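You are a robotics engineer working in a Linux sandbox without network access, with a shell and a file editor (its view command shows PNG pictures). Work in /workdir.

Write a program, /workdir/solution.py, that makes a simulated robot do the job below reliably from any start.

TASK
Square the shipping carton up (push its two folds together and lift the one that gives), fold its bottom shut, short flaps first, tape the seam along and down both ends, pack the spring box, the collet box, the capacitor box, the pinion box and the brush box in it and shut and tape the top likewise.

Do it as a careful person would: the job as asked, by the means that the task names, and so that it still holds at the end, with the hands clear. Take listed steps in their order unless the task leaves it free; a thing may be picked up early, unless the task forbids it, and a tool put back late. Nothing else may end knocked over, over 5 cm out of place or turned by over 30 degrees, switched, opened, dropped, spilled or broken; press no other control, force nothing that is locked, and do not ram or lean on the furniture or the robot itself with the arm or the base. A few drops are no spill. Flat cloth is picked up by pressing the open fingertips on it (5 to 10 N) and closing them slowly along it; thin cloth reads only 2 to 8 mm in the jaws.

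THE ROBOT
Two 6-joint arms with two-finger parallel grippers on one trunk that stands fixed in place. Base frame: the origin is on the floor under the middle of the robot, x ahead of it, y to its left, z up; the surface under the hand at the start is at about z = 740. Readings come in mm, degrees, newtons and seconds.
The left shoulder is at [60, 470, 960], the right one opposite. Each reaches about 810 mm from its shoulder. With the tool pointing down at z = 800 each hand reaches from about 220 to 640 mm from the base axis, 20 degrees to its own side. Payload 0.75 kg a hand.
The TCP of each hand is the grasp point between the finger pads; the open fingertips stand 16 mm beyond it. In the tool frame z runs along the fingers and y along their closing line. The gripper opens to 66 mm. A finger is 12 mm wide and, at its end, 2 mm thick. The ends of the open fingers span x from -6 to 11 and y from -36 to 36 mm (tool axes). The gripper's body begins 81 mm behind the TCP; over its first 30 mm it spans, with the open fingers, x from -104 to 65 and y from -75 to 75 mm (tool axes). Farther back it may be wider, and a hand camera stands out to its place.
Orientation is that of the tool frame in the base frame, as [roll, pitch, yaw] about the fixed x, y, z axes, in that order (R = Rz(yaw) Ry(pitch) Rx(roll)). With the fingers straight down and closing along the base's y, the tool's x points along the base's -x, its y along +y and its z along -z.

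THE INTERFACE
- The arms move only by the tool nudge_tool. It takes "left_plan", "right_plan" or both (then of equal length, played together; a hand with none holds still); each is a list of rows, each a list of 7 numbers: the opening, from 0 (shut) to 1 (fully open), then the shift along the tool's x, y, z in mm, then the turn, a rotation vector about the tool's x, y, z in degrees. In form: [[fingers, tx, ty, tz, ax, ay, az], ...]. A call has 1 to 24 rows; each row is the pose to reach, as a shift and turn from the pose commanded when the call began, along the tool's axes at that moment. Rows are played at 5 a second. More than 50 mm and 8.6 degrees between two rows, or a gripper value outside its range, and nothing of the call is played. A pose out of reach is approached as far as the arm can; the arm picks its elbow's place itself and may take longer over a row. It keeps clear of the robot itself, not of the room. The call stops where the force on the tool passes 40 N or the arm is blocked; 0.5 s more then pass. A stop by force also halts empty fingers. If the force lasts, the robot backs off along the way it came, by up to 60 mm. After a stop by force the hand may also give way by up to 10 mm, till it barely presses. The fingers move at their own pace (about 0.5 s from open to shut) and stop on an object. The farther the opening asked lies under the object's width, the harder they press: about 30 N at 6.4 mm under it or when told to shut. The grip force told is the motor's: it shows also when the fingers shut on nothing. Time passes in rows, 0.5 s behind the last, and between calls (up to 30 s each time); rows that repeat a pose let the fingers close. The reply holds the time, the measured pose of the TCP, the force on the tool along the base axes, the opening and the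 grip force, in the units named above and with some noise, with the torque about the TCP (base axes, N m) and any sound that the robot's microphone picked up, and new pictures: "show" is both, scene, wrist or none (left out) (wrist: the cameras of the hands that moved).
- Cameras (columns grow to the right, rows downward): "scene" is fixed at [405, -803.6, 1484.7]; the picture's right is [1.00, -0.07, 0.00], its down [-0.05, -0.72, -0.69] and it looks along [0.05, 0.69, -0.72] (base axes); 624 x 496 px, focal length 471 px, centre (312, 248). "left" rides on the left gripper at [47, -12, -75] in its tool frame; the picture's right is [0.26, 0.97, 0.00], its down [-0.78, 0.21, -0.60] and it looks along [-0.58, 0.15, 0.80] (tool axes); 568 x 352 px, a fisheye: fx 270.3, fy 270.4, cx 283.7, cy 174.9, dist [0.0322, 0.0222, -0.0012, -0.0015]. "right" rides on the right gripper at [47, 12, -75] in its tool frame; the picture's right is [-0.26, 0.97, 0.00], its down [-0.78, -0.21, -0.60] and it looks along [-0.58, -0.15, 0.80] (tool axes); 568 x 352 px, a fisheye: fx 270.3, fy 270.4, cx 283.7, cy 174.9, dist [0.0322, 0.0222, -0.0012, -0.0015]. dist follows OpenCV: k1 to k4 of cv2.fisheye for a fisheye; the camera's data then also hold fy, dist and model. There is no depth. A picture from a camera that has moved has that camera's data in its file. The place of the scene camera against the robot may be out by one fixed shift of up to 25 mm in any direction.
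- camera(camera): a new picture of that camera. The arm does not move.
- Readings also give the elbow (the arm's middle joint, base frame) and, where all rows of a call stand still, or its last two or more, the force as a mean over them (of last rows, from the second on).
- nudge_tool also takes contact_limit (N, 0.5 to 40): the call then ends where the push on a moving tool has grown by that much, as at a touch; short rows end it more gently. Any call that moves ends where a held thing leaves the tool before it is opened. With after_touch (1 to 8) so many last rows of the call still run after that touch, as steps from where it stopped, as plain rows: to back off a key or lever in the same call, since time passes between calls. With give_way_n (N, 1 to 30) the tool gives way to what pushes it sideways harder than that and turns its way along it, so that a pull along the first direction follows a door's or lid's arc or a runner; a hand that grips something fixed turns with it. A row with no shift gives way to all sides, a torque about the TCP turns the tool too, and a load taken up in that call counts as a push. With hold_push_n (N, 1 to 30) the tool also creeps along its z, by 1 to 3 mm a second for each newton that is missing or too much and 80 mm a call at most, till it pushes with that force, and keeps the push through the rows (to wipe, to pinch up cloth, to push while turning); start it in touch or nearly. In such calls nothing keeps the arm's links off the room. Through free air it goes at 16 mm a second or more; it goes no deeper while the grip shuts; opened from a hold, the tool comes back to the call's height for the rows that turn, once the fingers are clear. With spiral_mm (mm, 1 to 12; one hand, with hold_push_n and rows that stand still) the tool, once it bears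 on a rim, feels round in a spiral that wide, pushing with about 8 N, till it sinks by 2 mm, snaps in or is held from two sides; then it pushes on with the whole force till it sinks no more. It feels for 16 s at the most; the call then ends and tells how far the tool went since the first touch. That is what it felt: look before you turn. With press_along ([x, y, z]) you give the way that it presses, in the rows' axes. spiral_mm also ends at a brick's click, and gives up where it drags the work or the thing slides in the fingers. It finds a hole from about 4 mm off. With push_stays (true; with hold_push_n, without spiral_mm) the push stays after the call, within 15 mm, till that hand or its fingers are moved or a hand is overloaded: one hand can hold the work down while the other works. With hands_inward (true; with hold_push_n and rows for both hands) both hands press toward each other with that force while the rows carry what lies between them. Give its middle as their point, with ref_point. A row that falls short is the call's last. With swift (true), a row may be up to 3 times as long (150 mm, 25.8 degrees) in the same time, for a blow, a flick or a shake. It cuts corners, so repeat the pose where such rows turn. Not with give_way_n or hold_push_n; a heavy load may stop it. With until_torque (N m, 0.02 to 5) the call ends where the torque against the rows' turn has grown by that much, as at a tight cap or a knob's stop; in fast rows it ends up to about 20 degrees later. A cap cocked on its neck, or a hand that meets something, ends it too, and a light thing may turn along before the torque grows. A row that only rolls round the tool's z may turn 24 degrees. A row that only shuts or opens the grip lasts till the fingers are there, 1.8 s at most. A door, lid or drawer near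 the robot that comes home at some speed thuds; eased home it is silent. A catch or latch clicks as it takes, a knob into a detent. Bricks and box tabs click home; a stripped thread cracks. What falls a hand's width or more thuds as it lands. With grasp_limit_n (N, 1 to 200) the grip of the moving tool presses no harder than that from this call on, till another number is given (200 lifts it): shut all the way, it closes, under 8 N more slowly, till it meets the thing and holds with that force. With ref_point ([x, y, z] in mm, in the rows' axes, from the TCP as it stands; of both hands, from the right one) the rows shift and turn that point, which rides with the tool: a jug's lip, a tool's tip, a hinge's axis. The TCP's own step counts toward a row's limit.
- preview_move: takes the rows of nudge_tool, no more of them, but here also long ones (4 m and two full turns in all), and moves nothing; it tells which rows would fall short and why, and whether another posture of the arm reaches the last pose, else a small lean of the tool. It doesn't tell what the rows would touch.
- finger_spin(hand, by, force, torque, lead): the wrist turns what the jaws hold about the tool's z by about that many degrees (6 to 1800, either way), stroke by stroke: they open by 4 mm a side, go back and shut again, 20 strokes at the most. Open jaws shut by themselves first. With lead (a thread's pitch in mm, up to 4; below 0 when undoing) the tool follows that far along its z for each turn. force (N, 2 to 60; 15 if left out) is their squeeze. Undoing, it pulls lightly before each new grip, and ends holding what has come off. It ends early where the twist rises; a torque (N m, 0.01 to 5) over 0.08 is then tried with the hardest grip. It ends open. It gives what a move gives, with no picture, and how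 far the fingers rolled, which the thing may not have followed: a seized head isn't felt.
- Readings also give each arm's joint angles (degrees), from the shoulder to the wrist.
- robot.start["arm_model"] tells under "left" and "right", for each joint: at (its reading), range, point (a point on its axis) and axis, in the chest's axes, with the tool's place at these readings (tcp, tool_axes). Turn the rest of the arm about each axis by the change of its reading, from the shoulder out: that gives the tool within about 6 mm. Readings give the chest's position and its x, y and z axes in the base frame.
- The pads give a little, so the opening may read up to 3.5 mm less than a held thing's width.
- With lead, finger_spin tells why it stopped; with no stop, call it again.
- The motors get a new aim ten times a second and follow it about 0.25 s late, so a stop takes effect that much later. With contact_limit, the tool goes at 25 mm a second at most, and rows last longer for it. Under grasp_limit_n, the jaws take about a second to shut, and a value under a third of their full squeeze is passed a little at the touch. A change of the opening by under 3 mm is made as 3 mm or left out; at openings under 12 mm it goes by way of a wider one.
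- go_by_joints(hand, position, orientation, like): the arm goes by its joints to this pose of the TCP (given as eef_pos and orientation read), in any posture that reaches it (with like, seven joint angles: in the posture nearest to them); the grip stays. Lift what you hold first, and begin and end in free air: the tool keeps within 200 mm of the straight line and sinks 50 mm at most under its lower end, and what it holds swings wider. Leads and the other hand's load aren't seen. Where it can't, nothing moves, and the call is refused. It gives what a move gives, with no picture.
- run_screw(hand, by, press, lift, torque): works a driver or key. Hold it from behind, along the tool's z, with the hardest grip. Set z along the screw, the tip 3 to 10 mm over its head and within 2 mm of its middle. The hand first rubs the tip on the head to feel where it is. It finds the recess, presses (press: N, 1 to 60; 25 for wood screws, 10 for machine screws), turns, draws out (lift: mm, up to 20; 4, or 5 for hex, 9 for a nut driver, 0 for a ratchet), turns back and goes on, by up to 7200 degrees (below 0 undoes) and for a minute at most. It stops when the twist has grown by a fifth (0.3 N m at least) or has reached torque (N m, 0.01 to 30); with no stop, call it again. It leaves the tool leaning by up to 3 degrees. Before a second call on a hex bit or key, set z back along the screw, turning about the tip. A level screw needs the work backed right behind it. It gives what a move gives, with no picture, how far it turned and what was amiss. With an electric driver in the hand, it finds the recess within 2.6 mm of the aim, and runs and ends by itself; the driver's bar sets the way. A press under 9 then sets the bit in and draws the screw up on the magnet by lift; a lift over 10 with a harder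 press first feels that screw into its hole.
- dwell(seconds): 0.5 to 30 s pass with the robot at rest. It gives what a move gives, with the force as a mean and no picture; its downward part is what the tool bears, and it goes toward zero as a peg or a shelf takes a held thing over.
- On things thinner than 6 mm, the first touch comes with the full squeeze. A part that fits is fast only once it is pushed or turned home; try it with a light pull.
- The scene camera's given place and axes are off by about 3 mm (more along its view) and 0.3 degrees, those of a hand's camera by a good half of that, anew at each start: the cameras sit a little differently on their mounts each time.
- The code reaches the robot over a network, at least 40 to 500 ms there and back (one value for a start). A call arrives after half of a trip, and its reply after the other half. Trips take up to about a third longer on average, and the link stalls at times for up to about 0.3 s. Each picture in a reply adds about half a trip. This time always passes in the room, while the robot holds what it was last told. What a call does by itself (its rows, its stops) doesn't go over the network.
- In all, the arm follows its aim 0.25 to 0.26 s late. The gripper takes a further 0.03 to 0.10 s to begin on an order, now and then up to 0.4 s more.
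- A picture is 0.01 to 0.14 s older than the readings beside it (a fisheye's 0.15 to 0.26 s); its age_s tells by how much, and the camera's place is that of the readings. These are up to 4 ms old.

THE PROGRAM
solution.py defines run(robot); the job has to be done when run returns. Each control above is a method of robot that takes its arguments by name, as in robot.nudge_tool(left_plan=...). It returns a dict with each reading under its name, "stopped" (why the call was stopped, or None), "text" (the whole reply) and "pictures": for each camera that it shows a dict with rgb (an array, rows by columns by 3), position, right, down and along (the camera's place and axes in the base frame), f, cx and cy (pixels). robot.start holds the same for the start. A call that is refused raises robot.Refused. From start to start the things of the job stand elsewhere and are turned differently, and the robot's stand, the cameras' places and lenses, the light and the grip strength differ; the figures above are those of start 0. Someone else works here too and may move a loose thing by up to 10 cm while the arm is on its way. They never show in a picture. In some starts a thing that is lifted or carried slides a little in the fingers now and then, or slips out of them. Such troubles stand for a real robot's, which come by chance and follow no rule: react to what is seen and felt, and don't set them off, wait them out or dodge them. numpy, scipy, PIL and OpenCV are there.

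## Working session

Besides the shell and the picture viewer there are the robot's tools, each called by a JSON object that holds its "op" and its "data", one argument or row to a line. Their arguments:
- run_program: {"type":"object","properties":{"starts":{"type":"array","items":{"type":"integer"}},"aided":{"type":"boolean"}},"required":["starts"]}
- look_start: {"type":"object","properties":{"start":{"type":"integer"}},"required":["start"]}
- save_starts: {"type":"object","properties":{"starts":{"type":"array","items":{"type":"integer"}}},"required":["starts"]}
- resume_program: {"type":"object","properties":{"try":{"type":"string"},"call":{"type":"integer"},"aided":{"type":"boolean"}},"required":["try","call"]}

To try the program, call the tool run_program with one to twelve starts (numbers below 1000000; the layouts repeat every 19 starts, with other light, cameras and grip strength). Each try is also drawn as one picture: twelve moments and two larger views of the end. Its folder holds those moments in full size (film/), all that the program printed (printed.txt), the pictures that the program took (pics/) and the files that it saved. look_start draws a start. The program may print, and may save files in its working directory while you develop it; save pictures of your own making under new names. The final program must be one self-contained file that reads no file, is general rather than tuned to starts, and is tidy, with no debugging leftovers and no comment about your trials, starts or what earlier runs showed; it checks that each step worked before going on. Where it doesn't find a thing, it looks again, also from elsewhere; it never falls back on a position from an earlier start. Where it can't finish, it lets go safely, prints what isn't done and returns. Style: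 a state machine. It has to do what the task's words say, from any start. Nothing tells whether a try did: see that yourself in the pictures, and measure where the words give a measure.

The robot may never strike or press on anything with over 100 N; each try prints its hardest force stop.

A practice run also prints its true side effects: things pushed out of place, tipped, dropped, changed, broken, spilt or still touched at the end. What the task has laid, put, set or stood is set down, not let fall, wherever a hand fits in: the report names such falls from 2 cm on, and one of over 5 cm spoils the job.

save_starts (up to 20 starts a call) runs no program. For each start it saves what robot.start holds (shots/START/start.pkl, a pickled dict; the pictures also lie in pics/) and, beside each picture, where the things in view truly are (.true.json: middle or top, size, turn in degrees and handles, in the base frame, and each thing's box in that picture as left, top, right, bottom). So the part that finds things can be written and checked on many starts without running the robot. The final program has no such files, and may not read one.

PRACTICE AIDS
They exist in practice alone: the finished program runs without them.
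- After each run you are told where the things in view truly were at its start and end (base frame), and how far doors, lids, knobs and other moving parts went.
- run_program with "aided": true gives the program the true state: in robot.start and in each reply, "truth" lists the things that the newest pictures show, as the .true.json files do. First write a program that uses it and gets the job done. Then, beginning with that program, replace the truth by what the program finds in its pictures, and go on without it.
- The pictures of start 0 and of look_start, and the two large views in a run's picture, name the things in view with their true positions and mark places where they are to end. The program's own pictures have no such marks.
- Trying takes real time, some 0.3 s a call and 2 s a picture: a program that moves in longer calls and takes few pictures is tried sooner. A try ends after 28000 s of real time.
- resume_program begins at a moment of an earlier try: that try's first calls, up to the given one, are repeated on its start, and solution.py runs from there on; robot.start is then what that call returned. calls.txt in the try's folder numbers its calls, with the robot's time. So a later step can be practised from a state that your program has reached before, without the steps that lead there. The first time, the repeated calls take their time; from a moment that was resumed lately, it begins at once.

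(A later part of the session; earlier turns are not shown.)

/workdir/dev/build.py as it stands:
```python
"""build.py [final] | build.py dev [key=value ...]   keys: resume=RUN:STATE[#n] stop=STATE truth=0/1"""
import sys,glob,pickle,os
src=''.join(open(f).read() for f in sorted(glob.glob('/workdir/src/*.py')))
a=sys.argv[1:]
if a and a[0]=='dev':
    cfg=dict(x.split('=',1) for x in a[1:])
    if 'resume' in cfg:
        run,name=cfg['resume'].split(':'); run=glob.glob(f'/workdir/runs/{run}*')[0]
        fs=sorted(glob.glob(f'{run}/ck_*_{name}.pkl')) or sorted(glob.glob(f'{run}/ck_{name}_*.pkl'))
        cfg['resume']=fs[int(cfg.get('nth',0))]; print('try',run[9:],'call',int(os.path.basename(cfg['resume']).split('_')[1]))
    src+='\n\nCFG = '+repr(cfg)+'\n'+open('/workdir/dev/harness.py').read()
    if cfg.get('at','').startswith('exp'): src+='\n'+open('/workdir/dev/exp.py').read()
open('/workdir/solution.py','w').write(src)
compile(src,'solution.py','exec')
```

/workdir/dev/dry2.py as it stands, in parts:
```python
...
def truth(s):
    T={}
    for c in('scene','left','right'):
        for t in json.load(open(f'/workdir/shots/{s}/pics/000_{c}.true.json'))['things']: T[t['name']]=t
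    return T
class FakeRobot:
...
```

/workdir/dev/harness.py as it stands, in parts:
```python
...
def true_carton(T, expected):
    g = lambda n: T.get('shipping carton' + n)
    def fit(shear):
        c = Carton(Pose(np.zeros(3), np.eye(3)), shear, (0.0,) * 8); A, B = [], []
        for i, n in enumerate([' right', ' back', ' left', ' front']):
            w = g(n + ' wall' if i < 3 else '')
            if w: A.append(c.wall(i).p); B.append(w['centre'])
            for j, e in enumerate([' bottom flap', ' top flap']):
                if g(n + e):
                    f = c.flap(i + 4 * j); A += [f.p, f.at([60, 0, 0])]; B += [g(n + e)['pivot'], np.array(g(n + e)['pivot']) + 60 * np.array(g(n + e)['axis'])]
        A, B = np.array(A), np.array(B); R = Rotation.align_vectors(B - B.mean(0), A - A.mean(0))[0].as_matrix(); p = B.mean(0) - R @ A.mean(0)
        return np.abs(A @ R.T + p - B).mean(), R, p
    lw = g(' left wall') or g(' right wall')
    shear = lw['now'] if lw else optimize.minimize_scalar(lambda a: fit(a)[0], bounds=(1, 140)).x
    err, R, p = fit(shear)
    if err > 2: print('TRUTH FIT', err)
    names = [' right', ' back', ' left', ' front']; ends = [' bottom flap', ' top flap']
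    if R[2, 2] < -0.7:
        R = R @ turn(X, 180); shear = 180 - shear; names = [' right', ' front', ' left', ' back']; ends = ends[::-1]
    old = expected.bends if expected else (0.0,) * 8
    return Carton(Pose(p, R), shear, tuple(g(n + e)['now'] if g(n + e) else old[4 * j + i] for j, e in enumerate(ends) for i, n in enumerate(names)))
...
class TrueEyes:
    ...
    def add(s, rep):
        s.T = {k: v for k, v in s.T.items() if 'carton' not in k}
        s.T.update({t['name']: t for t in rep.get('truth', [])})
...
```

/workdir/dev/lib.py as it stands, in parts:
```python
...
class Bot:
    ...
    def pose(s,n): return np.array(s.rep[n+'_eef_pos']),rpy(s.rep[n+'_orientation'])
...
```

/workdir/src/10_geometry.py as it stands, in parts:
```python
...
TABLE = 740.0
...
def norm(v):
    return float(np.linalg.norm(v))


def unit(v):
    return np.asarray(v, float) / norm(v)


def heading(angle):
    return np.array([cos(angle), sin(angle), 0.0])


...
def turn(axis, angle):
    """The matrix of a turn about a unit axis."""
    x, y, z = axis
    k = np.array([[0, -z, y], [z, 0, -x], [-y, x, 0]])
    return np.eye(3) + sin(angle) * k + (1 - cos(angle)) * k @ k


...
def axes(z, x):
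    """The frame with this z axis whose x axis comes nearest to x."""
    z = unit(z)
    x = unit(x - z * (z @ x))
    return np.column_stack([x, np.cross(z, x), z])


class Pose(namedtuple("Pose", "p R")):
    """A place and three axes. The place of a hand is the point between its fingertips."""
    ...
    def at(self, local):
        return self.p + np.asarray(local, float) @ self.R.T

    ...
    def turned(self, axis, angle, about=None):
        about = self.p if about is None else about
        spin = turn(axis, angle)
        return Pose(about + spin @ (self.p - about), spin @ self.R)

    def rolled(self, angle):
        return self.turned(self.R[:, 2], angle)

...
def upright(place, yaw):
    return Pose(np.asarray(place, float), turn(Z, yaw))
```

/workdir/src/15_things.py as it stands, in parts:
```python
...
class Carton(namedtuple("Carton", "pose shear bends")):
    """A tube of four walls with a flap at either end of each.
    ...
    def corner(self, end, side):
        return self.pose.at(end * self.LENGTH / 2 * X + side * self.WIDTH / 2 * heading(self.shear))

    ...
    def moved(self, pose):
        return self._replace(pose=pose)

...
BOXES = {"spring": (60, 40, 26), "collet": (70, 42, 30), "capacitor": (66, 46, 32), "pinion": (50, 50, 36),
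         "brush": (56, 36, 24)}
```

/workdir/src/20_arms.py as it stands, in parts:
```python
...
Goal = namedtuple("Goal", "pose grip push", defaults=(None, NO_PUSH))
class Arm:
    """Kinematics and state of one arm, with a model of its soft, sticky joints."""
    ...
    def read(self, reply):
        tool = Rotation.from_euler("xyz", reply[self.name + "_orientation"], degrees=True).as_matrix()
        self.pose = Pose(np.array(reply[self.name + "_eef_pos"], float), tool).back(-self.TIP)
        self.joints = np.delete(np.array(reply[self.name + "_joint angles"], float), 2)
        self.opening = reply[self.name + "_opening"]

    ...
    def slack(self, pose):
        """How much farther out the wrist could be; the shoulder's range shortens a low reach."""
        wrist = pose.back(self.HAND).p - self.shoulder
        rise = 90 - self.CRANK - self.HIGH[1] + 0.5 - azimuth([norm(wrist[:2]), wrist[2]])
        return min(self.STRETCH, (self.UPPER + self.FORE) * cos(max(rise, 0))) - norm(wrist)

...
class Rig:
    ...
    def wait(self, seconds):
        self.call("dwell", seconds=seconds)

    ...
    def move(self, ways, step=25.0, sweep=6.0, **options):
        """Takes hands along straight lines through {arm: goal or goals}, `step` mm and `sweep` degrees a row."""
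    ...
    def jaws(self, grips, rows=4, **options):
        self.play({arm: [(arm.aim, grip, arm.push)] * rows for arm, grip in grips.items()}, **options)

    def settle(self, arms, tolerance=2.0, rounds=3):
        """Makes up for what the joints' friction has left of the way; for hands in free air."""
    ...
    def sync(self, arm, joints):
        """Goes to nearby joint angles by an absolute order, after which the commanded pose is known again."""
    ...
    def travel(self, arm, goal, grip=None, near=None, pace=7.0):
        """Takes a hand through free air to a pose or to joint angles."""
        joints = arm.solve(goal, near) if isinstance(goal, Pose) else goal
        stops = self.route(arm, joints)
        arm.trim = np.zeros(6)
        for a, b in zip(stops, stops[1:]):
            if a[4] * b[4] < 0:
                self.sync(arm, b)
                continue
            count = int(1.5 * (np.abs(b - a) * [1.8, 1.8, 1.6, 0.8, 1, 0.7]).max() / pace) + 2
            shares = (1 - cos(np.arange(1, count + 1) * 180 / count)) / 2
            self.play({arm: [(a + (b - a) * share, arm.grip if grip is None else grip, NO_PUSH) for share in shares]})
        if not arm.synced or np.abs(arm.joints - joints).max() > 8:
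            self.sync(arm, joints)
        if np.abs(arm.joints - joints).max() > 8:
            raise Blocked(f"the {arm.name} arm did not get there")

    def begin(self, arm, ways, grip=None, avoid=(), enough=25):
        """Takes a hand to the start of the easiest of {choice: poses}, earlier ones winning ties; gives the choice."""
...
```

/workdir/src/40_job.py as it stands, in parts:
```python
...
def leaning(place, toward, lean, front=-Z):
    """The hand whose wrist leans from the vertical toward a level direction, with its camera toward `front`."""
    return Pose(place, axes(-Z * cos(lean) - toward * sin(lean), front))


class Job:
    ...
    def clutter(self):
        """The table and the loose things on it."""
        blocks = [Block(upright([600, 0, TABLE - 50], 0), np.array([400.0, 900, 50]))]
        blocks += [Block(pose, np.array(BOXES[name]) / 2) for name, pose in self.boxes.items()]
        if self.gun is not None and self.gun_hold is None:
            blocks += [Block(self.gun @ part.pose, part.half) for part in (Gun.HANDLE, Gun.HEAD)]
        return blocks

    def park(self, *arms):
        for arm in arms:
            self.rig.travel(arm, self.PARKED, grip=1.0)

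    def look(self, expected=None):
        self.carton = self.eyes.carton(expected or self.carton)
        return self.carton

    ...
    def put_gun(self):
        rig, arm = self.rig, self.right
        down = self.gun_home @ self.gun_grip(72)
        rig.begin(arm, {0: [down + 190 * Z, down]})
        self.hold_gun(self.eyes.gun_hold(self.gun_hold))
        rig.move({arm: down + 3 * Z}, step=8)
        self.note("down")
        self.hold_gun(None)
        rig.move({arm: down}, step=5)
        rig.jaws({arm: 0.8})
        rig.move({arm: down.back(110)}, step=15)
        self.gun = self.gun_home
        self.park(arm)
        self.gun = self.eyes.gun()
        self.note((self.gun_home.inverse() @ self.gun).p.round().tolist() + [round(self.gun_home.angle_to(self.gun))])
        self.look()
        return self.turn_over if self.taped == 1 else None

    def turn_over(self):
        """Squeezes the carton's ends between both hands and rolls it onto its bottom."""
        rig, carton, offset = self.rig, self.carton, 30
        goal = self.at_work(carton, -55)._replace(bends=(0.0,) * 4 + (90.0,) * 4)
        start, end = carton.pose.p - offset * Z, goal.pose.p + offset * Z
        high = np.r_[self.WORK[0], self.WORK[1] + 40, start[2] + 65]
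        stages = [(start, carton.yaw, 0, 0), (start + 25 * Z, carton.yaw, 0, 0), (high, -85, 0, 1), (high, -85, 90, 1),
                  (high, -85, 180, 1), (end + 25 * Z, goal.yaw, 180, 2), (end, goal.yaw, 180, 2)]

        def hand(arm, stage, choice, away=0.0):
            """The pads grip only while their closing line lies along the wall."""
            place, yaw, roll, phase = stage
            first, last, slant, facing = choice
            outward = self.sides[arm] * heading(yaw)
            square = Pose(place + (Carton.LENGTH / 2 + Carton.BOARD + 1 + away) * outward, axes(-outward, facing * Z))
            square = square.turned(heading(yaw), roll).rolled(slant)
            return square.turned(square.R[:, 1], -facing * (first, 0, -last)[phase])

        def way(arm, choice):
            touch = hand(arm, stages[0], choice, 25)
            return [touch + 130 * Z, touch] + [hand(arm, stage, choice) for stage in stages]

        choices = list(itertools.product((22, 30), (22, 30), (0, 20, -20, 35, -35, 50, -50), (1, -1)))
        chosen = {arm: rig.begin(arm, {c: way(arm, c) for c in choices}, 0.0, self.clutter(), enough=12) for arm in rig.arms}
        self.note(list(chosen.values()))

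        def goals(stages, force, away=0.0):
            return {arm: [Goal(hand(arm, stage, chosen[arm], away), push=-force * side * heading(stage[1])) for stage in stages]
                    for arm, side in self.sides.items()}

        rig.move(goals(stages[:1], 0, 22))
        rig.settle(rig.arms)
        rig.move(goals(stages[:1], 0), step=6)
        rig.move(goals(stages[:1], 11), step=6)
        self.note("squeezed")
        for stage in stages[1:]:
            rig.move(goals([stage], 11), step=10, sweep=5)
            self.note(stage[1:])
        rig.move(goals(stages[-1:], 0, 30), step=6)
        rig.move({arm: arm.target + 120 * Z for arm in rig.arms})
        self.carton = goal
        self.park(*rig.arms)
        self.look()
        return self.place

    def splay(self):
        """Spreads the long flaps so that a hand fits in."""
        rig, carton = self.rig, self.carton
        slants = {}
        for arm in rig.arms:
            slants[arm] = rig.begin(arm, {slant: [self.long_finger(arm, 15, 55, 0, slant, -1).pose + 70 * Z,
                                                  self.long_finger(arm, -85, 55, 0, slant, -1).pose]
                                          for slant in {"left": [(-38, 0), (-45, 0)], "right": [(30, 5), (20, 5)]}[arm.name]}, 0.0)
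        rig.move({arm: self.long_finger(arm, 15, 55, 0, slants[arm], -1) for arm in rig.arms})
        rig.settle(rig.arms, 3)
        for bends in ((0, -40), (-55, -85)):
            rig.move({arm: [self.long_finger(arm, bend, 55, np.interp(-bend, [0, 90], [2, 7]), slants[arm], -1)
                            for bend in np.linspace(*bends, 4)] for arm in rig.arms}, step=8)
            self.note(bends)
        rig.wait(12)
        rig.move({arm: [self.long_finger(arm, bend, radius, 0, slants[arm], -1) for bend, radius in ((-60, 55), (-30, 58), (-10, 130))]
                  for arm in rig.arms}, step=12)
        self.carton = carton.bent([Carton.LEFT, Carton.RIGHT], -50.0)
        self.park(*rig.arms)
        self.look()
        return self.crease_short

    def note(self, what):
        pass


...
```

View /workdir/view/m.png

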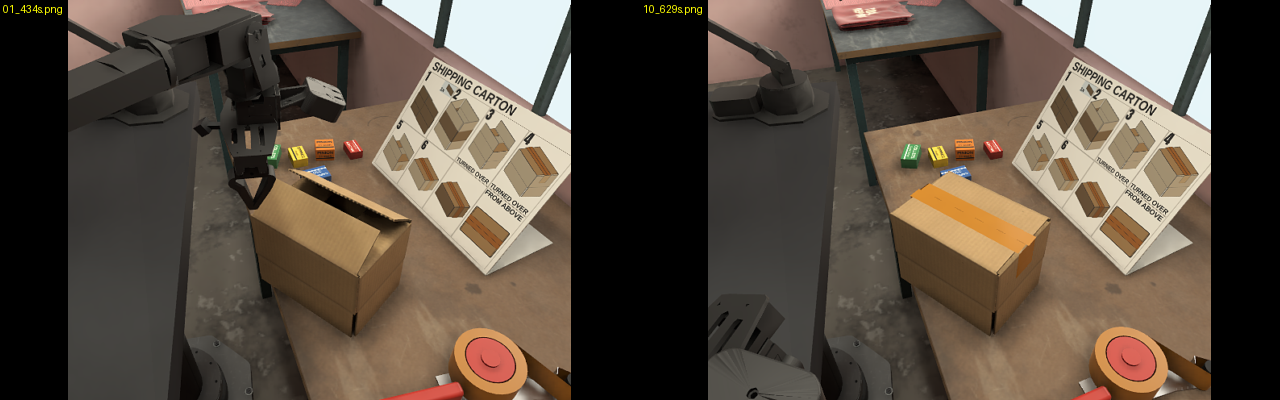

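```bash
cd /workdir && python - <<'EOF'
s=open('src/20_arms.py').read()
s=s.replace('''            if a[4] * b[4] < 0:
                self.sync(arm, b)
''','''            if a[4] * b[4] < 0:
                if grip not in (None, arm.grip):
                    self.jaws({arm: grip})
                self.sync(arm, b)
''')
open('src/20_arms.py','w').write(s)
EOF
python dev/build.py dev resume=075:turn_over stop=place
```

```text
try runs/075_start18 call 197
```

{"op": "resume_program", "data": {
  "try": "runs/075_start18",
  "call": 197,
  "aided": true
}}

```text
start 18: the program ran to its end; ended at 702 s after 23 calls; force stops 0; side effects: none; picture: runs/078_start18/film.png
truly, at the start (base frame, mm): shipping carton middle [463.0, -45.0, 742.0], turned -90.0 degrees; spring box middle [440.0, 269.0, 753.0], turned -82.0 degrees; shipping carton inside top [421.0, -45.0, 818.0], turned -90.0 degrees; collet box middle [370.0, 283.0, 755.0], turned -106.0 degrees; capacitor box middle [462.0, 148.0, 756.0], turned -169.0 degrees; pinion box middle [515.0, 281.0, 758.0], turned -7.0 degrees; brush box middle [593.0, 277.0, 752.0], turned 98.0 degrees; shipping carton front bottom flap middle [377.0, -44.0, 742.0], turned to 0.0 degrees (shut 90.0, open 0.0); shipping carton back bottom flap middle [376.0, -194.0, 751.0], turned to 0.0 degrees (shut 90.0, open 0.0); shipping carton left bottom flap middle [381.0, -9.0, 748.0], turned to 0.0 degrees (shut 90.0, open 0.0); shipping carton right bottom flap middle [380.0, -229.0, 744.0], turned to -0.0 degrees (shut 90.0, open 0.0); shipping carton left wall middle [463.0, -10.0, 748.0], turned to 2.0 degrees (shut 90.0, open 0.0); shipping carton back wall middle [462.0, -195.0, 751.0],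 turned to 178.0 degrees (shut 90.0, open 0.0); shipping carton right wall middle [462.0, -230.0, 744.0], turned to 2.0 degrees (shut 90.0, open 0.0); shipping carton front top flap middle [550.0, -45.0, 742.0], turned to 0.0 degrees (shut 90.0, open 0.0); shipping carton left top flap middle [546.0, -10.0, 748.0], turned to 0.0 degrees (shut 90.0, open 0.0)
truly, at the end (base frame, mm): shipping carton middle [535.0, -91.0, 790.0], turned -56.0 degrees; spring box middle [440.0, 269.0, 753.0], turned -82.0 degrees; collet box middle [370.0, 283.0, 755.0], turned -106.0 degrees; capacitor box middle [470.0, 166.0, 756.0], turned -168.0 degrees; pinion box middle [515.0, 281.0, 758.0], turned -7.0 degrees; brush box middle [593.0, 277.0, 752.0], turned 98.0 degrees; shipping carton back top flap middle [412.0, -180.0, 878.0], turned to 1.0 degrees (shut 90.0, open 0.0); shipping carton left top flap middle [411.0, -42.0, 873.0], turned to -0.6 degrees (shut 90.0, open 0.0); shipping carton right top flap middle [536.0, -228.0, 873.0], turned to 0.0 degrees (shut 90.0, open 0.0); shipping carton back wall middle [410.0, -180.0, 791.0], turned to 92.1 degrees (shut 90.0, open 0.0); shipping carton front top flap middle [536.0, -90.0, 876.0], turned to 0.2 degrees (shut 90.0, open 0.0); shipping carton left wall middle [411.0, -43.0, 791.0], turned to 87.9 degrees (shut 90.0, open 0.0); shipping carton right wall middle [535.0, -229.0, 791.0], turned to 87.9 degrees (shut 90.0, open 0.0); shipping carton left bottom flap middle [433.0, -74.0, 746.0], turned to 89.8 degrees (shut 90.0, open 0.0); shipping carton right bottom flap middle [512.0, -198.0, 746.0], turned to 89.8 degrees (shut 90.0, open 0.0); shipping carton front bottom flap middle [503.0, -112.0, 742.0],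 turned to 90.1 degrees (shut 90.0, open 0.0)
truly, parts that move: shipping carton front bottom flap turns from 90 (shut) to 0 (open) degrees: 0 at the start, 0 to 90.1 on the way, 90.1 at the end; shipping carton back bottom flap turns from 90 (shut) to 0 (open) degrees: 0 at the start, 0 to 89.6 on the way, 89.4 at the end; shipping carton left bottom flap turns from 90 (shut) to 0 (open) degrees: 0 at the start, 0 to 89.8 on the way, 89.8 at the end; shipping carton right bottom flap turns from 90 (shut) to 0 (open) degrees: -0 at the start, -0 to 89.8 on the way, 89.8 at the end; shipping carton left wall turns from 90 (shut) to 0 (open) degrees: 2 at the start, 2 to 87.9 on the way, 87.9 at the end; shipping carton back wall turns from 90 (shut) to 0 (open) degrees: 178 at the start, 92.1 to 178 on the way, 92.1 at the end; shipping carton right wall turns from 90 (shut) to 0 (open) degrees: 2 at the start, 2 to 87.9 on the way, 87.9 at the end; shipping carton front top flap turns from 90 (shut) to 0 (open) degrees: 0 at the start, 0 to 0.2 on the way, 0.2 at the end
== #197 t=636 turn_over C[ 444 -135  864] y-48 t0 w88 b90/90/90/90
#200 [(22, 22, -35, -1), (30, 30, -20, 1)] l[-3 -2  4]o0 r[0 0 6]o0 
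#205 squeezed l[3 0 0]o0 r[-1  1 -3]o0 C[ 447 -131  864] y-46 t0 w88 b90/90/90/90
#206 (-47.671593515168645, 0, 0) l[ 3  1 -6]o0 r[-2  1 -4]o0 C[ 446 -131  865] y-46 t1 w88 b90/90/90/90
#207 (-85, 0, 1) l[-7 -6 -1]o0 r[ 0  3 -5]o0 C[ 450 -123  907] y-79 t3 w88 b90/90/90/90
#208 (-85, 90, 1) l[-2 -3  0]o0 r[-3  3 -4]o0 C[ 434 -125  907] y-81 t5 w88 b90/90/90/90
#209 (-85, 180, 1) l[-3 -3  1]o0 r[-3  3 -4]o0 C[ 434 -125  891] y-82 t4 w92 b-0/0/-1/90
#210 (-55.0, 180, 2) l[ 0  0 -6]o0 r[-2  4  1]o0 C[ 468 -145  802] y-56 t6 w92 b0/0/-1/90
#211 (-55.0, 180, 2) l[-2 -4  8]o0 r[2 4 7]o0 C[ 474 -141  791] y-56 t1 w92 b0/0/-1/90
== #220 t=702 place C[ 473 -136  791] y-56 t1 w92 b0/0/-1/1
```

```bash
cd /workdir && cat > dev/exp.py <<'EOF'
def exp(self):
    rig = self.rig
    def hand(arm, c, rise, lean, slant, facing, away=0.0):
        outward = self.sides[arm] * heading(c.yaw)
        sq = Pose(c.pose.p * [1, 1, 0] + (834 + rise) * Z + (115 + away) * outward, axes(-outward, facing * Z)).rolled(slant)
        return sq.turned(sq.R[:, 1], -facing * lean)
    ch = {self.left: (-35, -1), self.right: (-20, 1)}
    c = self.carton
    for arm in rig.arms:
        rig.begin(arm, {0: [hand(arm, c, 130, 25, *ch[arm], 25), hand(arm, c, 0, 25, *ch[arm], 25)]}, 0.0)
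    for grip, leans, force in ((0, (22, 30), 18), (0.15, (22, 30), 11), (0, (10, 20), 11), (0.15, (10, 20), 11), (1, (22, 30), 11), (0, (22, 30), 6)):
        E = TrueEyes(rig); E.add(rig.robot.last); c = true_carton(E.T, c)
        g = lambda rise, f, away=0: {arm: Goal(hand(arm, c, rise, l, *ch[arm], away), grip, -f * self.sides[arm] * heading(c.yaw)) for arm, l in zip(rig.arms, leans)}
        rig.move(g(0, 0, 22)); rig.settle(rig.arms); rig.move(g(0, 0), step=6); rig.move(g(0, force), step=6)
        self.note((grip, leans, force))
        rig.move(g(15, force), step=10); self.note(15)
        rig.move(g(35, force), step=10); self.note(35)
        rig.wait(3); self.note('wait')
        rig.move(g(15, force), step=10); rig.move(g(10, 0, 22), step=6)
EOF
python dev/build.py dev resume=075:turn_over at=exp
```

```text
try runs/075_start18 call 197
```

{"op": "resume_program", "data": {
  "try": "runs/075_start18",
  "call": 197,
  "aided": true
}}

```text
start 18: the program ran to its end; ended at 763 s after 63 calls; force stops 0; side effects: none; picture: runs/079_start18/film.png
truly, at the start (base frame, mm): shipping carton middle [463.0, -45.0, 742.0], turned -90.0 degrees; spring box middle [440.0, 269.0, 753.0], turned -82.0 degrees; shipping carton inside top [421.0, -45.0, 818.0], turned -90.0 degrees; collet box middle [370.0, 283.0, 755.0], turned -106.0 degrees; capacitor box middle [462.0, 148.0, 756.0], turned -169.0 degrees; pinion box middle [515.0, 281.0, 758.0], turned -7.0 degrees; brush box middle [593.0, 277.0, 752.0], turned 98.0 degrees; shipping carton front bottom flap middle [377.0, -44.0, 742.0], turned to 0.0 degrees (shut 90.0, open 0.0); shipping carton back bottom flap middle [376.0, -194.0, 751.0], turned to 0.0 degrees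 (shut 90.0, open 0.0); shipping carton left bottom flap middle [381.0, -9.0, 748.0], turned to 0.0 degrees (shut 90.0, open 0.0); shipping carton right bottom flap middle [380.0, -229.0, 744.0], turned to -0.0 degrees (shut 90.0, open 0.0); shipping carton left wall middle [463.0, -10.0, 748.0], turned to 2.0 degrees (shut 90.0, open 0.0); shipping carton back wall middle [462.0, -195.0, 751.0], turned to 178.0 degrees (shut 90.0, open 0.0); shipping carton right wall middle [462.0, -230.0, 744.0], turned to 2.0 degrees (shut 90.0, open 0.0); shipping carton front top flap middle [550.0, -45.0, 742.0], turned to 0.0 degrees (shut 90.0, open 0.0); shipping carton left top flap middle [546.0, -10.0, 748.0], turned to 0.0 degrees (shut 90.0, open 0.0)
truly, at the end (base frame, mm): shipping carton middle [378.0, -152.0, 864.0], turned -44.0 degrees; spring box middle [440.0, 269.0, 753.0], turned -82.0 degrees; shipping carton inside top [431.0, -97.0, 906.0], turned -44.0 degrees; collet box middle [370.0, 283.0, 755.0], turned -106.0 degrees; capacitor box middle [470.0, 166.0, 756.0], turned -168.0 degrees; pinion box middle [515.0, 281.0, 758.0], turned -7.0 degrees; brush box middle [593.0, 277.0, 752.0], turned 98.0 degrees; shipping carton left wall middle [352.0, -21.0, 864.0], turned to 87.9 degrees (shut 90.0, open 0.0); shipping carton right wall middle [514.0, -176.0, 864.0], turned to 87.9 degrees (shut 90.0, open 0.0); shipping carton right top flap middle [514.0, -176.0, 782.0], turned to -0.0 degrees (shut 90.0, open 0.0); shipping carton right bottom flap middle [487.0, -149.0, 908.0], turned to 89.7 degrees (shut 90.0, open 0.0); shipping carton front bottom flap middle [404.0, -125.0, 912.0], turned to 89.9 degrees (shut 90.0, open 0.0); shipping carton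 back bottom flap middle [461.0, -73.0, 913.0], turned to 89.1 degrees (shut 90.0, open 0.0); shipping carton back wall middle [488.0, -45.0, 864.0], turned to 92.1 degrees (shut 90.0, open 0.0); shipping carton front top flap middle [378.0, -152.0, 778.0], turned to 1.0 degrees (shut 90.0, open 0.0); red tape gun middle [615.0, -404.0, 769.0], turned 9.0 degrees
truly, parts that move: shipping carton front bottom flap turns from 90 (shut) to 0 (open) degrees: 0 at the start, 0 to 90.1 on the way, 89.9 at the end; shipping carton back bottom flap turns from 90 (shut) to 0 (open) degrees: 0 at the start, 0 to 89.6 on the way, 89.1 at the end; shipping carton left bottom flap turns from 90 (shut) to 0 (open) degrees: 0 at the start, 0 to 89.8 on the way, 89.7 at the end; shipping carton right bottom flap turns from 90 (shut) to 0 (open) degrees: -0 at the start, -0 to 89.8 on the way, 89.7 at the end; shipping carton left wall turns from 90 (shut) to 0 (open) degrees: 2 at the start, 2 to 87.9 on the way, 87.9 at the end; shipping carton back wall turns from 90 (shut) to 0 (open) degrees: 178 at the start, 92.1 to 178 on the way, 92.1 at the end; shipping carton right wall turns from 90 (shut) to 0 (open) degrees: 2 at the start, 2 to 87.9 on the way, 87.9 at the end; shipping carton front top flap turns from 90 (shut) to 0 (open) degrees: 0 at the start, 0 to 1.1 on the way, 1 at the end
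#204 (0, (22, 30), 18) l[2 0 0]o0 r[-3  1 -2]o0 C[ 445 -132  866] y-46 t1 w88 b90/90/90/90
#205 15 l[ 1  1 -8]o0 r[-5  0 -5]o0 C[ 443 -132  868] y-47 t2 w88 b90/90/90/90
#206 35 l[ 2  1 -8]o0 r[-4  1 -4]o0 C[ 444 -133  867] y-47 t2 w88 b90/90/90/90
#207 wait l[ 2  2 -8]o0 r[-4  1 -3]o0 C[ 443 -133  867] y-47 t2 w88 b90/90/90/90
#212 (0.15, (22, 30), 11) l[2 0 0]o10 r[-3  1 -3]o10 C[ 442 -125  864] y-46 t0 w88 b90/90/90/90
#213 15 l[ 1  1 -7]o10 r[-4  1 -6]o10 C[ 441 -124  865] y-46 t1 w88 b90/90/90/90
#214 35 l[ 1  2 -6]o10 r[-5  1 -8]o10 
#215 wait l[ 1  2 -6]o10 r[-5  2 -7]o10 C[ 441 -124  865] y-46 t1 w88 b90/89/90/90
#223 (0, (10, 20), 11) l[9 2 3]o0 r[ 2  3 17]o0 C[ 440 -124  864] y-46 t0 w88 b90/89/90/90
#224 15 l[ 7  4 -7]o0 r[-3  2  6]o0 C[ 438 -122  868] y-46 t0 w88 b90/89/90/90
#225 35 l[ 8  5 -8]o0 r[-6 -1 -9]o0 C[ 438 -123  881] y-48 t4 w88 b90/89/90/90
#226 wait l[ 8  6 -8]o0 r[-6  0 -9]o0 
#234 (0.15, (10, 20), 11) l[10  2  2]o10 r[ 1  0 16]o10 C[ 435 -117  864] y-46 t0 w88 b90/89/90/90
#235 15 l[10  5 -4]o10 r[-2  1  5]o10 C[ 435 -115  870] y-47 t2 w88 b90/89/90/90
#236 35 l[10  6 -4]o10 r[-5 -1 -7]o10 C[ 434 -117  884] y-48 t5 w88 b90/89/90/90
#237 wait l[ 9  6 -4]o10 r[-5 -1 -7]o10 C[ 434 -116  884] y-48 t5 w88 b90/89/90/90
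#245 (1, (22, 30), 11) l[2 0 5]o66 r[-2  1  1]o66 C[ 429 -109  865] y-47 t1 w88 b90/89/90/90
#246 15 l[ 2  1 -2]o66 r[-3  1  0]o66 C[ 430 -108  868] y-47 t0 w88 b90/89/90/90
#247 35 l[ 2  1 -2]o66 r[-4  1 -1]o66 C[ 430 -107  886] y-47 t0 w88 b90/89/90/90
#248 wait l[ 2  2 -1]o66 r[-4  1  0]o66 C[ 434 -103  865] y-47 t0 w88 b90/89/90/90
#255 (0, (22, 30), 6) l[2 0 0]o0 r[-1  2 -6]o0 C[433 -98 864] y-45 t0 w88 b90/89/90/90
#256 15 l[ 2  1 -4]o0 r[-2  2 -8]o0 C[433 -98 864] y-44 t0 w88 b90/89/90/90
#257 35 l[ 2  1 -5]o0 r[-2  1 -7]o0 
#258 wait l[ 2  1 -4]o0 r[-2  2 -6]o0
```

```bash
cd /workdir && python - <<'EOF'
s=open('src/40_job.py').read()
a=s.index("    def turn_over(self):"); b=s.index("    def splay(self):")
s=s[:a]+'''    def turn_over(self):
        """Squeezes the carton's ends between both hands and lays it on its side, the open flaps toward the robot."""
        rig, carton, pivot = self.rig, self.carton, np.array([0, -25.0, 2])
        lying = carton.pose @ Pose(np.zeros(3), turn(X, -90))
        lying = lying + (TABLE + Carton.WIDTH / 2 + Carton.BOARD - lying.p[2]) * Z + 20 * carton.pose.R[:, 1]
        start, end = carton.pose.at(pivot), lying.at(pivot)
        stages = [(start, 0), (start + 45 * Z, 0), (start + 45 * Z, 45), (end + 30 * Z, 90), (end + 2 * Z, 90)]

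        def hand(arm, stage, choice, away=0.0):
            """Fingertips grip a wall only while they stand nearly square to it."""
            (place, roll), (dip, swing, facing) = stage, choice
            outward = self.sides[arm] * carton.pose.R[:, 0]
            pose = leaning(place + (Carton.LENGTH / 2 + Carton.BOARD + 1 + away) * outward, turn(Z, -swing) @ outward, 90 - dip)
            return pose.rolled(facing + self.sides[arm] * roll)

        def way(arm, choice):
            touch = hand(arm, stages[0], choice, 22)
            return [touch + 100 * Z, touch] + [hand(arm, stage, choice) for stage in stages]

        def goals(stages, force, away=0.0):
            return {arm: [Goal(hand(arm, stage, chosen[arm], away), push=-force * side * carton.pose.R[:, 0]) for stage in stages]
                    for arm, side in self.sides.items()}

        choices = [(*slant, facing) for slant in ((8, 0), (8, 8), (13, 0), (13, 8)) for facing in range(-180, 180, 45)]
        chosen = {arm: rig.begin(arm, {c: way(arm, c) for c in choices}, 0.0, self.clutter(), enough=15) for arm in rig.arms}
        self.note(list(chosen.values()))
        rig.move(goals(stages[:1], 0, 22))
        rig.settle(rig.arms)
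        rig.move(goals(stages[:1], 0), step=6)
        rig.move(goals(stages[:1], 11), step=6)
        self.note("squeezed")
        for stage in stages[1:]:
            rig.move(goals([stage], 11), step=10, sweep=5)
            self.note(stage[1:])
        rig.move(goals(stages[-1:], 0, 25), step=6)
        rig.move({arm: arm.target + 120 * Z for arm in rig.arms})
        self.carton = Carton(lying @ Pose(np.zeros(3), turn(X, 180)), 180 - carton.shear, (0.0,) * 4 + (90.0,) * 4)
        self.park(*rig.arms)
        self.look()
        return self.place

'''+s[b:]
open('src/40_job.py','w').write(s)
s=open('dev/harness.py').read()
s=s.replace("    if R[2, 2] < -0.7:\n","    if R[2, 2] < -0.7 or R[2, 2] < 0.5 and expected and R[:, 2] @ expected.pose.R[:, 2] < -0.5:\n")
open('dev/harness.py','w').write(s)
EOF
cd dev && python dry2.py 18 | tail -9|head -3
```

```text
turn_over     lbench=-2 llim=20 rlean=15 rlim=0 [[(8, 0, -180), (13, 8, -180)], (0,)]
place         rjump=20 rlean=2 rlim=16 [(25, 20, -55, -1)]
splay         llim=19 lq5=23 [(0, -40), (-55, -85)]
```

```bash
cd /workdir && python - <<'EOF'
s=open('src/40_job.py').read()
a=s.index("    def turn_over(self):")
s=s[:a]+'''    def shove(self, target):
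        """Slides the shut carton over the table, caged at two opposite corners between open fingers."""
        rig, carton = self.rig, self.carton

        def hand(arm, stage, choice, away=0.0):
            side, (lean, facing) = self.sides[arm], choice
            outward = side * stage.pose.R @ heading(-45)
            place = stage.corner(side, -side) + (away - 23) * outward + 12 * Z
            return Goal(leaning(place, outward, lean, facing * Z), 1.0, -2.5 * outward * (away == 0))

        stages = [(carton, 22), (carton, 0), (target, 0), (target, 25)]
        choices = list(itertools.product((40, 32, 25, 48), (-1, 1)))
        chosen = {arm: rig.begin(arm, {c: [hand(arm, carton, c, 22).pose + 70 * Z] + [hand(arm, s, c, away).pose for s, away in stages]
                                       for c in choices}, 1.0, self.clutter(), enough=15) for arm in rig.arms}
        self.note(list(chosen.values()))
        for stage, away in stages:
            rig.move({arm: hand(arm, stage, chosen[arm], away) for arm in rig.arms}, step=8, sweep=3)
            self.note(away)
        rig.move({arm: arm.target + 80 * Z for arm in rig.arms})
        self.carton = target
        self.park(*rig.arms)
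        self.look()

    def swing(self):
        self.shove(self.carton.moved(upright([self.WORK[0], self.WORK[1] + 20, self.carton.pose.p[2]], -70)))
        return self.turn_over

'''+s[a:]
s=s.replace("return self.turn_over if self.taped == 1 else None","return self.swing if self.taped == 1 else None")
open('src/40_job.py','w').write(s)
EOF
cd dev && python dry2.py 18 | tail -10|head -4; cd ..; python dev/build.py dev resume=075:turn_over at=swing stop=splay
```

```text
swing         llean=2 llim=5 [[(48, -1), (40, -1)], 22]
turn_over     llim=17 rlim=8 [[(8, 0, -180), (8, 0, -180)], (0,)]
place         rjump=20 rlean=1 rlim=16 rq5=29 [(25, 0, -55, 1)]
splay         llim=19 lq5=23 [(0, -40), (-55, -85)]
try runs/075_start18 call 197
```

{"op": "resume_program", "data": {
  "try": "runs/075_start18",
  "call": 197,
  "aided": true
}}

```text
start 18: the program ran to its end; ended at 796 s after 51 calls; force stops 0; side effects: none; picture: runs/080_start18/film.png
truly, at the start (base frame, mm): shipping carton middle [463.0, -45.0, 742.0], turned -90.0 degrees; spring box middle [440.0, 269.0, 753.0], turned -82.0 degrees; shipping carton inside top [421.0, -45.0, 818.0], turned -90.0 degrees; collet box middle [370.0, 283.0, 755.0], turned -106.0 degrees; capacitor box middle [462.0, 148.0, 756.0], turned -169.0 degrees; pinion box middle [515.0, 281.0, 758.0], turned -7.0 degrees; brush box middle [593.0, 277.0, 752.0], turned 98.0 degrees; shipping carton front bottom flap middle [377.0, -44.0, 742.0], turned to 0.0 degrees (shut 90.0, open 0.0); shipping carton back bottom flap middle [376.0, -194.0, 751.0], turned to 0.0 degrees (shut 90.0, open 0.0); shipping carton left bottom flap middle [381.0, -9.0, 748.0], turned to 0.0 degrees (shut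 90.0, open 0.0); shipping carton right bottom flap middle [380.0, -229.0, 744.0], turned to -0.0 degrees (shut 90.0, open 0.0); shipping carton left wall middle [463.0, -10.0, 748.0], turned to 2.0 degrees (shut 90.0, open 0.0); shipping carton back wall middle [462.0, -195.0, 751.0], turned to 178.0 degrees (shut 90.0, open 0.0); shipping carton right wall middle [462.0, -230.0, 744.0], turned to 2.0 degrees (shut 90.0, open 0.0); shipping carton front top flap middle [550.0, -45.0, 742.0], turned to 0.0 degrees (shut 90.0, open 0.0); shipping carton left top flap middle [546.0, -10.0, 748.0], turned to 0.0 degrees (shut 90.0, open 0.0)
truly, at the end (base frame, mm): shipping carton middle [490.0, -100.0, 790.0], turned -46.0 degrees; spring box middle [440.0, 269.0, 753.0], turned -82.0 degrees; shipping carton inside top [435.0, -154.0, 749.0], turned -46.0 degrees; collet box middle [370.0, 283.0, 755.0], turned -106.0 degrees; capacitor box middle [470.0, 166.0, 756.0], turned -168.0 degrees; pinion box middle [515.0, 281.0, 758.0], turned -7.0 degrees; brush box middle [593.0, 277.0, 752.0], turned 98.0 degrees; shipping carton back top flap middle [385.0, -210.0, 878.0], turned to 1.1 degrees (shut 90.0, open 0.0); shipping carton left top flap middle [360.0, -75.0, 873.0], turned to 1.1 degrees (shut 90.0, open 0.0); shipping carton right top flap middle [516.0, -234.0, 873.0], turned to -0.0 degrees (shut 90.0, open 0.0); shipping carton front top flap middle [490.0, -99.0, 876.0], turned to 1.0 degrees (shut 90.0, open 0.0); shipping carton back wall middle [384.0, -211.0, 792.0], turned to 92.1 degrees (shut 90.0, open 0.0); shipping carton left wall middle [359.0, -75.0, 791.0], turned to 87.9 degrees (shut 90.0, open 0.0); shipping carton right wall middle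 [515.0, -235.0, 791.0], turned to 87.9 degrees (shut 90.0, open 0.0); shipping carton back bottom flap middle [411.0, -185.0, 743.0], turned to 89.4 degrees (shut 90.0, open 0.0); shipping carton left bottom flap middle [386.0, -102.0, 746.0], turned to 89.7 degrees (shut 90.0, open 0.0)
truly, parts that move: shipping carton front bottom flap turns from 90 (shut) to 0 (open) degrees: 0 at the start, 0 to 90.1 on the way, 90 at the end; shipping carton back bottom flap turns from 90 (shut) to 0 (open) degrees: 0 at the start, 0 to 89.6 on the way, 89.4 at the end; shipping carton left bottom flap turns from 90 (shut) to 0 (open) degrees: 0 at the start, 0 to 89.8 on the way, 89.7 at the end; shipping carton right bottom flap turns from 90 (shut) to 0 (open) degrees: -0 at the start, -0 to 89.8 on the way, 89.7 at the end; shipping carton left wall turns from 90 (shut) to 0 (open) degrees: 2 at the start, 2 to 87.9 on the way, 87.9 at the end; shipping carton back wall turns from 90 (shut) to 0 (open) degrees: 178 at the start, 92.1 to 178 on the way, 92.1 at the end; shipping carton right wall turns from 90 (shut) to 0 (open) degrees: 2 at the start, 2 to 87.9 on the way, 87.9 at the end; shipping carton front top flap turns from 90 (shut) to 0 (open) degrees: 0 at the start, -2.4 to 1.1 on the way, 1 at the end
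== #197 t=636 swing C[ 444 -135  864] y-48 t0 w88 b90/90/90/90
#200 [(48, -1), (40, -1)] l[ 0 -2  6]o66 r[0 0 2]o66 
#201 22 l[-1 -2  6]o66 r[1 0 3]o66 
#202 0 l[-1 -2  7]o66 r[0 1 3]o66 C[ 445 -135  864] y-47 t0 w88 b90/90/90/90
#203 0 l[-4 -4  8]o66 r[ 3 -2  1]o66 C[ 446 -144  864] y-66 t0 w88 b90/90/90/90
#204 25 l[-1  0 -1]o66 r[0 0 0]o66 C[ 444 -143  864] y-67 t0 w88 b90/90/90/90
== #210 t=684 turn_over C[ 444 -143  864] y-67 t0 w88 b90/90/90/90
#214 [(8, 0, -180), (13, 8, 0)] l[ 0 -1  3]o0 r[0 0 3]o0 
#219 squeezed l[-3 -2 -1]o0 r[-4  5 -3]o0 C[ 443 -144  864] y-67 t0 w88 b90/90/90/90
#220 (0,) l[-4 -3 -7]o0 r[-4  5 -4]o0 C[ 442 -144  906] y-67 t2 w88 b90/90/90/90
#221 (45,) l[-5 -2 -5]o0 r[-4  5 -1]o0 C[ 438 -147  892] y-68 t36 w88 b90/90/90/90
#222 (90,) l[-2 -2  0]o0 r[-3  6  1]o0 C[ 469 -135  849] y-68 t12 w88 b90/90/90/90
#223 (90,) l[ 3 -1  9]o0 r[-2  5  4]o0 C[ 467 -136  825] y-69 t4 w88 b90/90/90/90
== #232 t=751 place C[ 462 -131  818] y-69 t0 w92 b-0/0/1/1
#236 (25, 0, -55, 1) r[ 0 -1  0]o66 C[ 462 -131  818] y-69 t0 w92 b-0/0/1/1
#237 around r[-1  1  1]o66 
#239 pinched r[ 0 -2 -3]o2 C[ 432 -139  833] y-68 t22 w92 b-0/-2/1/1
#240 carried r[2 0 3]o2 C[ 434 -151  798] y-45 t4 w92 b-0/1/1/1
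== #248 t=796 splay C[ 437 -155  791] y-46 t1 w92 b-0/1/1/1
```

```bash
cd /workdir
cd dev && cat > an10.py <<'EOF'
from dry2 import *
import matplotlib; matplotlib.use('Agg')
EOF
python -c "import matplotlib" 2>&1; cat ortho.py; cat > an10.py <<'EOF'
from dry2 import *
ims=[]
for s in range(19):
    T=truth(s); im=np.full((330,300,3),255,np.uint8)
    P=lambda p:(int((450-p[1])/3.8),int((900-p[0])/2.3/1.65*1.0)) 
    P=lambda p:(int((450-p[1])/3.8),int((900-p[0])/3.8))
    im=np.full((190,310,3),255,np.uint8)
    def rect(c,sz,yaw,col,f=1):
        pts=[P(np.array(c)+turn(Z,yaw)@[a*sz[0]/2,b*sz[1]/2,0]) for a,b in((1,1),(1,-1),(-1,-1),(-1,1))]; cv2.polylines(im,[np.array(pts)],True,col,f)
    for sh,col in((470,(255,200,200)),(-470,(200,200,255))): cv2.circle(im,P([60,sh]),int(600/3.8),col,1)
    rect([445,-160,0],[228,158],-45,(0,200,0))
    for n,t in T.items():
        if n.endswith(' box'): rect(t['centre'],t['size'],t['yaw'],(0,0,200))
        if 'gun' in n: rect(t['centre'],t['size'],t['yaw'],(0,0,0))
        if n=='shipping carton': rect(np.array(t['centre'])+75*heading(t['yaw']),[370,246],t['yaw'],(0,120,180))
    cv2.putText(im,str(s),(3,15),0,0.5,(0,0,0)); cv2.rectangle(im,(0,0),(309,189),(128,128,128)); ims.append(im)
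ims.append(ims[0]*0)
cv2.imwrite('../view/lay.png',np.vstack([np.hstack(ims[i:i+4]) for i in range(0,20,4)]))
EOF
python an10.py
```

```text
Traceback (most recent call last):
  File "<string>", line 1, in <module>
    import matplotlib
ModuleNotFoundError: No module named 'matplotlib'
import sys; sys.path.insert(0,'/workdir/dev')
from vis import *
def ortho(c,O,ex,ey,xr,yr,s=3):
    xs=np.arange(xr[0],xr[1],1/s); ys=np.arange(yr[1],yr[0],-1/s)
    P=O+xs[None,:,None]*ex+ys[:,None,None]*ey
    uv=proj(c,P.reshape(-1,3)).reshape(len(ys),len(xs),2).astype(np.float32)
    im=cv2.remap(c['rgb'],uv[...,0],uv[...,1],cv2.INTER_CUBIC)
    for x in range(int(np.ceil(xr[0]/20))*20,xr[1],20):
        for y in range(int(np.ceil(yr[0]/20))*20,yr[1],20):
            cv2.circle(im,(int((x-xr[0])*s),int((yr[1]-y)*s)),2 if x%100 or y%100 else 4,(0,255,0),-1)
    return im
if __name__=='__main__':
    G=np.array([552,-537,794.]); gx=Rz(14)[:,0]; gy=np.cross(Z,gx)
    ims=[ortho(load('runs/018_start13/pics/'+f),G,gx,gy,(-170,170),(-70,80),2.5) for f in ('002_right','006_right','011_right','000_scene')]
    cv2.imwrite('view/a.png',np.vstack([np.hstack(ims[:2]),np.hstack(ims[2:])])[:,:,::-1])
```

View /workdir/view/lay.png

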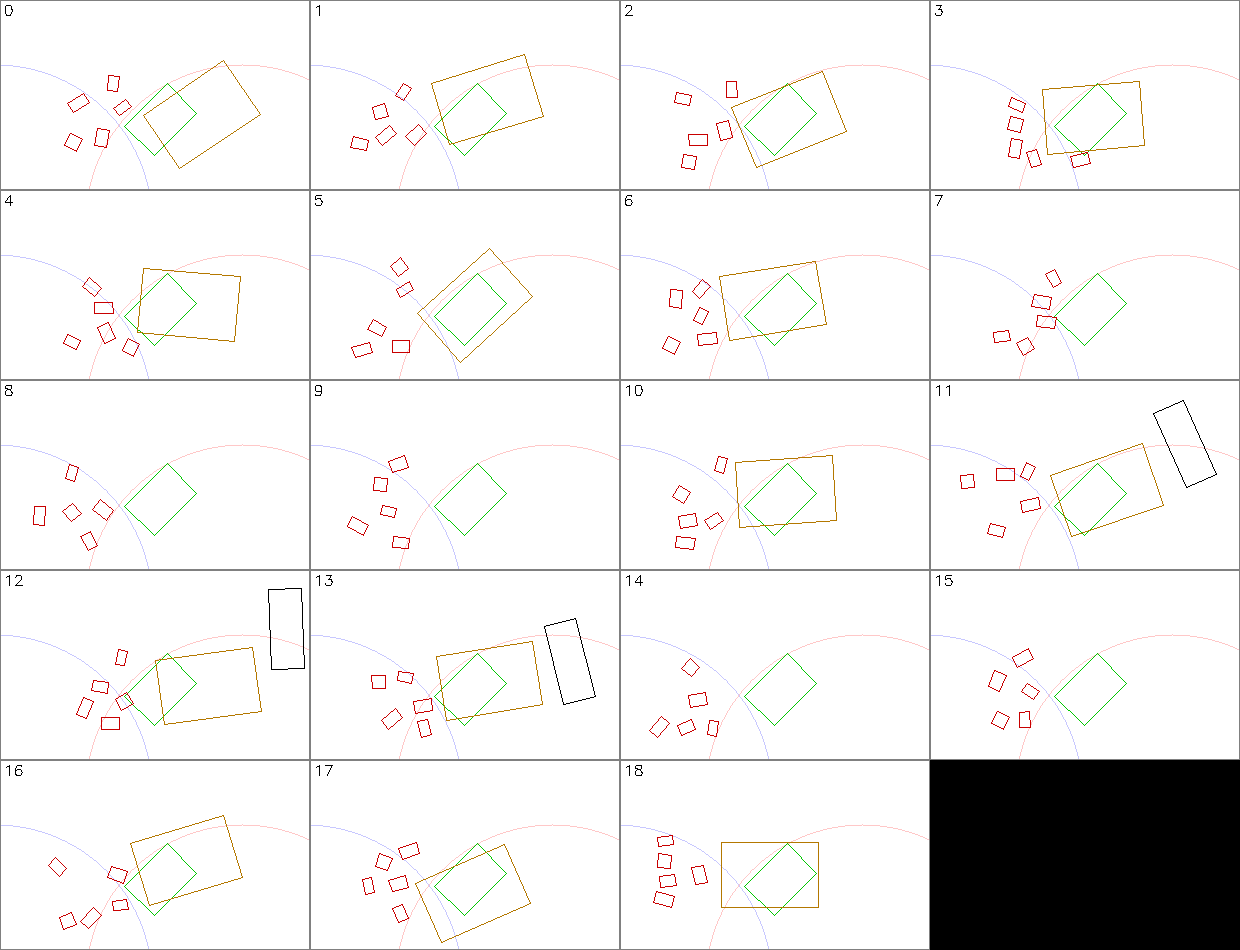

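```bash
cd /workdir/dev && cat > an11.py <<'EOF'
from dry2 import *
r=FakeRobot(18); L,R=Arm('left',r.start),Arm('right',r.start)
for s in range(19):
    T=truth(s); out=[]
    for n in BOXES:
        t=T.get(n+' box')
        if not t: out.append(n+'?'); continue
        best=(99,)
        for a in(L,R):
          for q in(0,90)[:1+(BOXES[n][0]<=56)]:
            for mis in(0,12,-12):
              for lx in range(-35,36,5):
                h=heading(t['yaw']+q+mis); p=np.r_[t['centre'][:2],752]
                for ly in range(0,40,2):
                    if ly>=best[0]: break
                    if any(a.slack(Pose(p,axes(-unit(Z+h*np.tan(np.radians(lx))+sg*np.cross(Z,h)*np.tan(np.radians(ly))),h)))>3 for sg in(1,-1)): best=(ly,a.name[0],lx,mis); break
        d=min(norm((np.array(t['centre'])-a.shoulder)[:2]) for a in(L,R))
        if d>595: out.append(f"{n[:3]} d{d:.0f} {best}")
    print(s,*out)
EOF
python an11.py
```

```text
0 spr d691 (0, 'l', 35, -12) bru d627 (0, 'l', 20, 0)
1 bru d617 (0, 'l', -35, 0)
2 spr d670 (0, 'l', 30, -12)
3
4 spr d599 (0, 'l', 10, -12)
5 pin d655 (0, 'l', -35, 0) bru d599 (0, 'l', -35, 0)
6
7 cap d606 (0, 'l', -35, 0) bru d676 (0, 'l', -35, 12)
8
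9 cap d630 (0, 'l', 15, 0)
10 bru d657 (0, 'l', 20, 0)
11 bru d629 (0, 'l', 15, 0)
12 bru d683 (0, 'r', 35, -12)
13
14
15 col d629 (0, 'l', 15, 0)
16 cap d617 (0, 'l', 15, 0)
17 col d634 (0, 'l', -35, 0)
18
```

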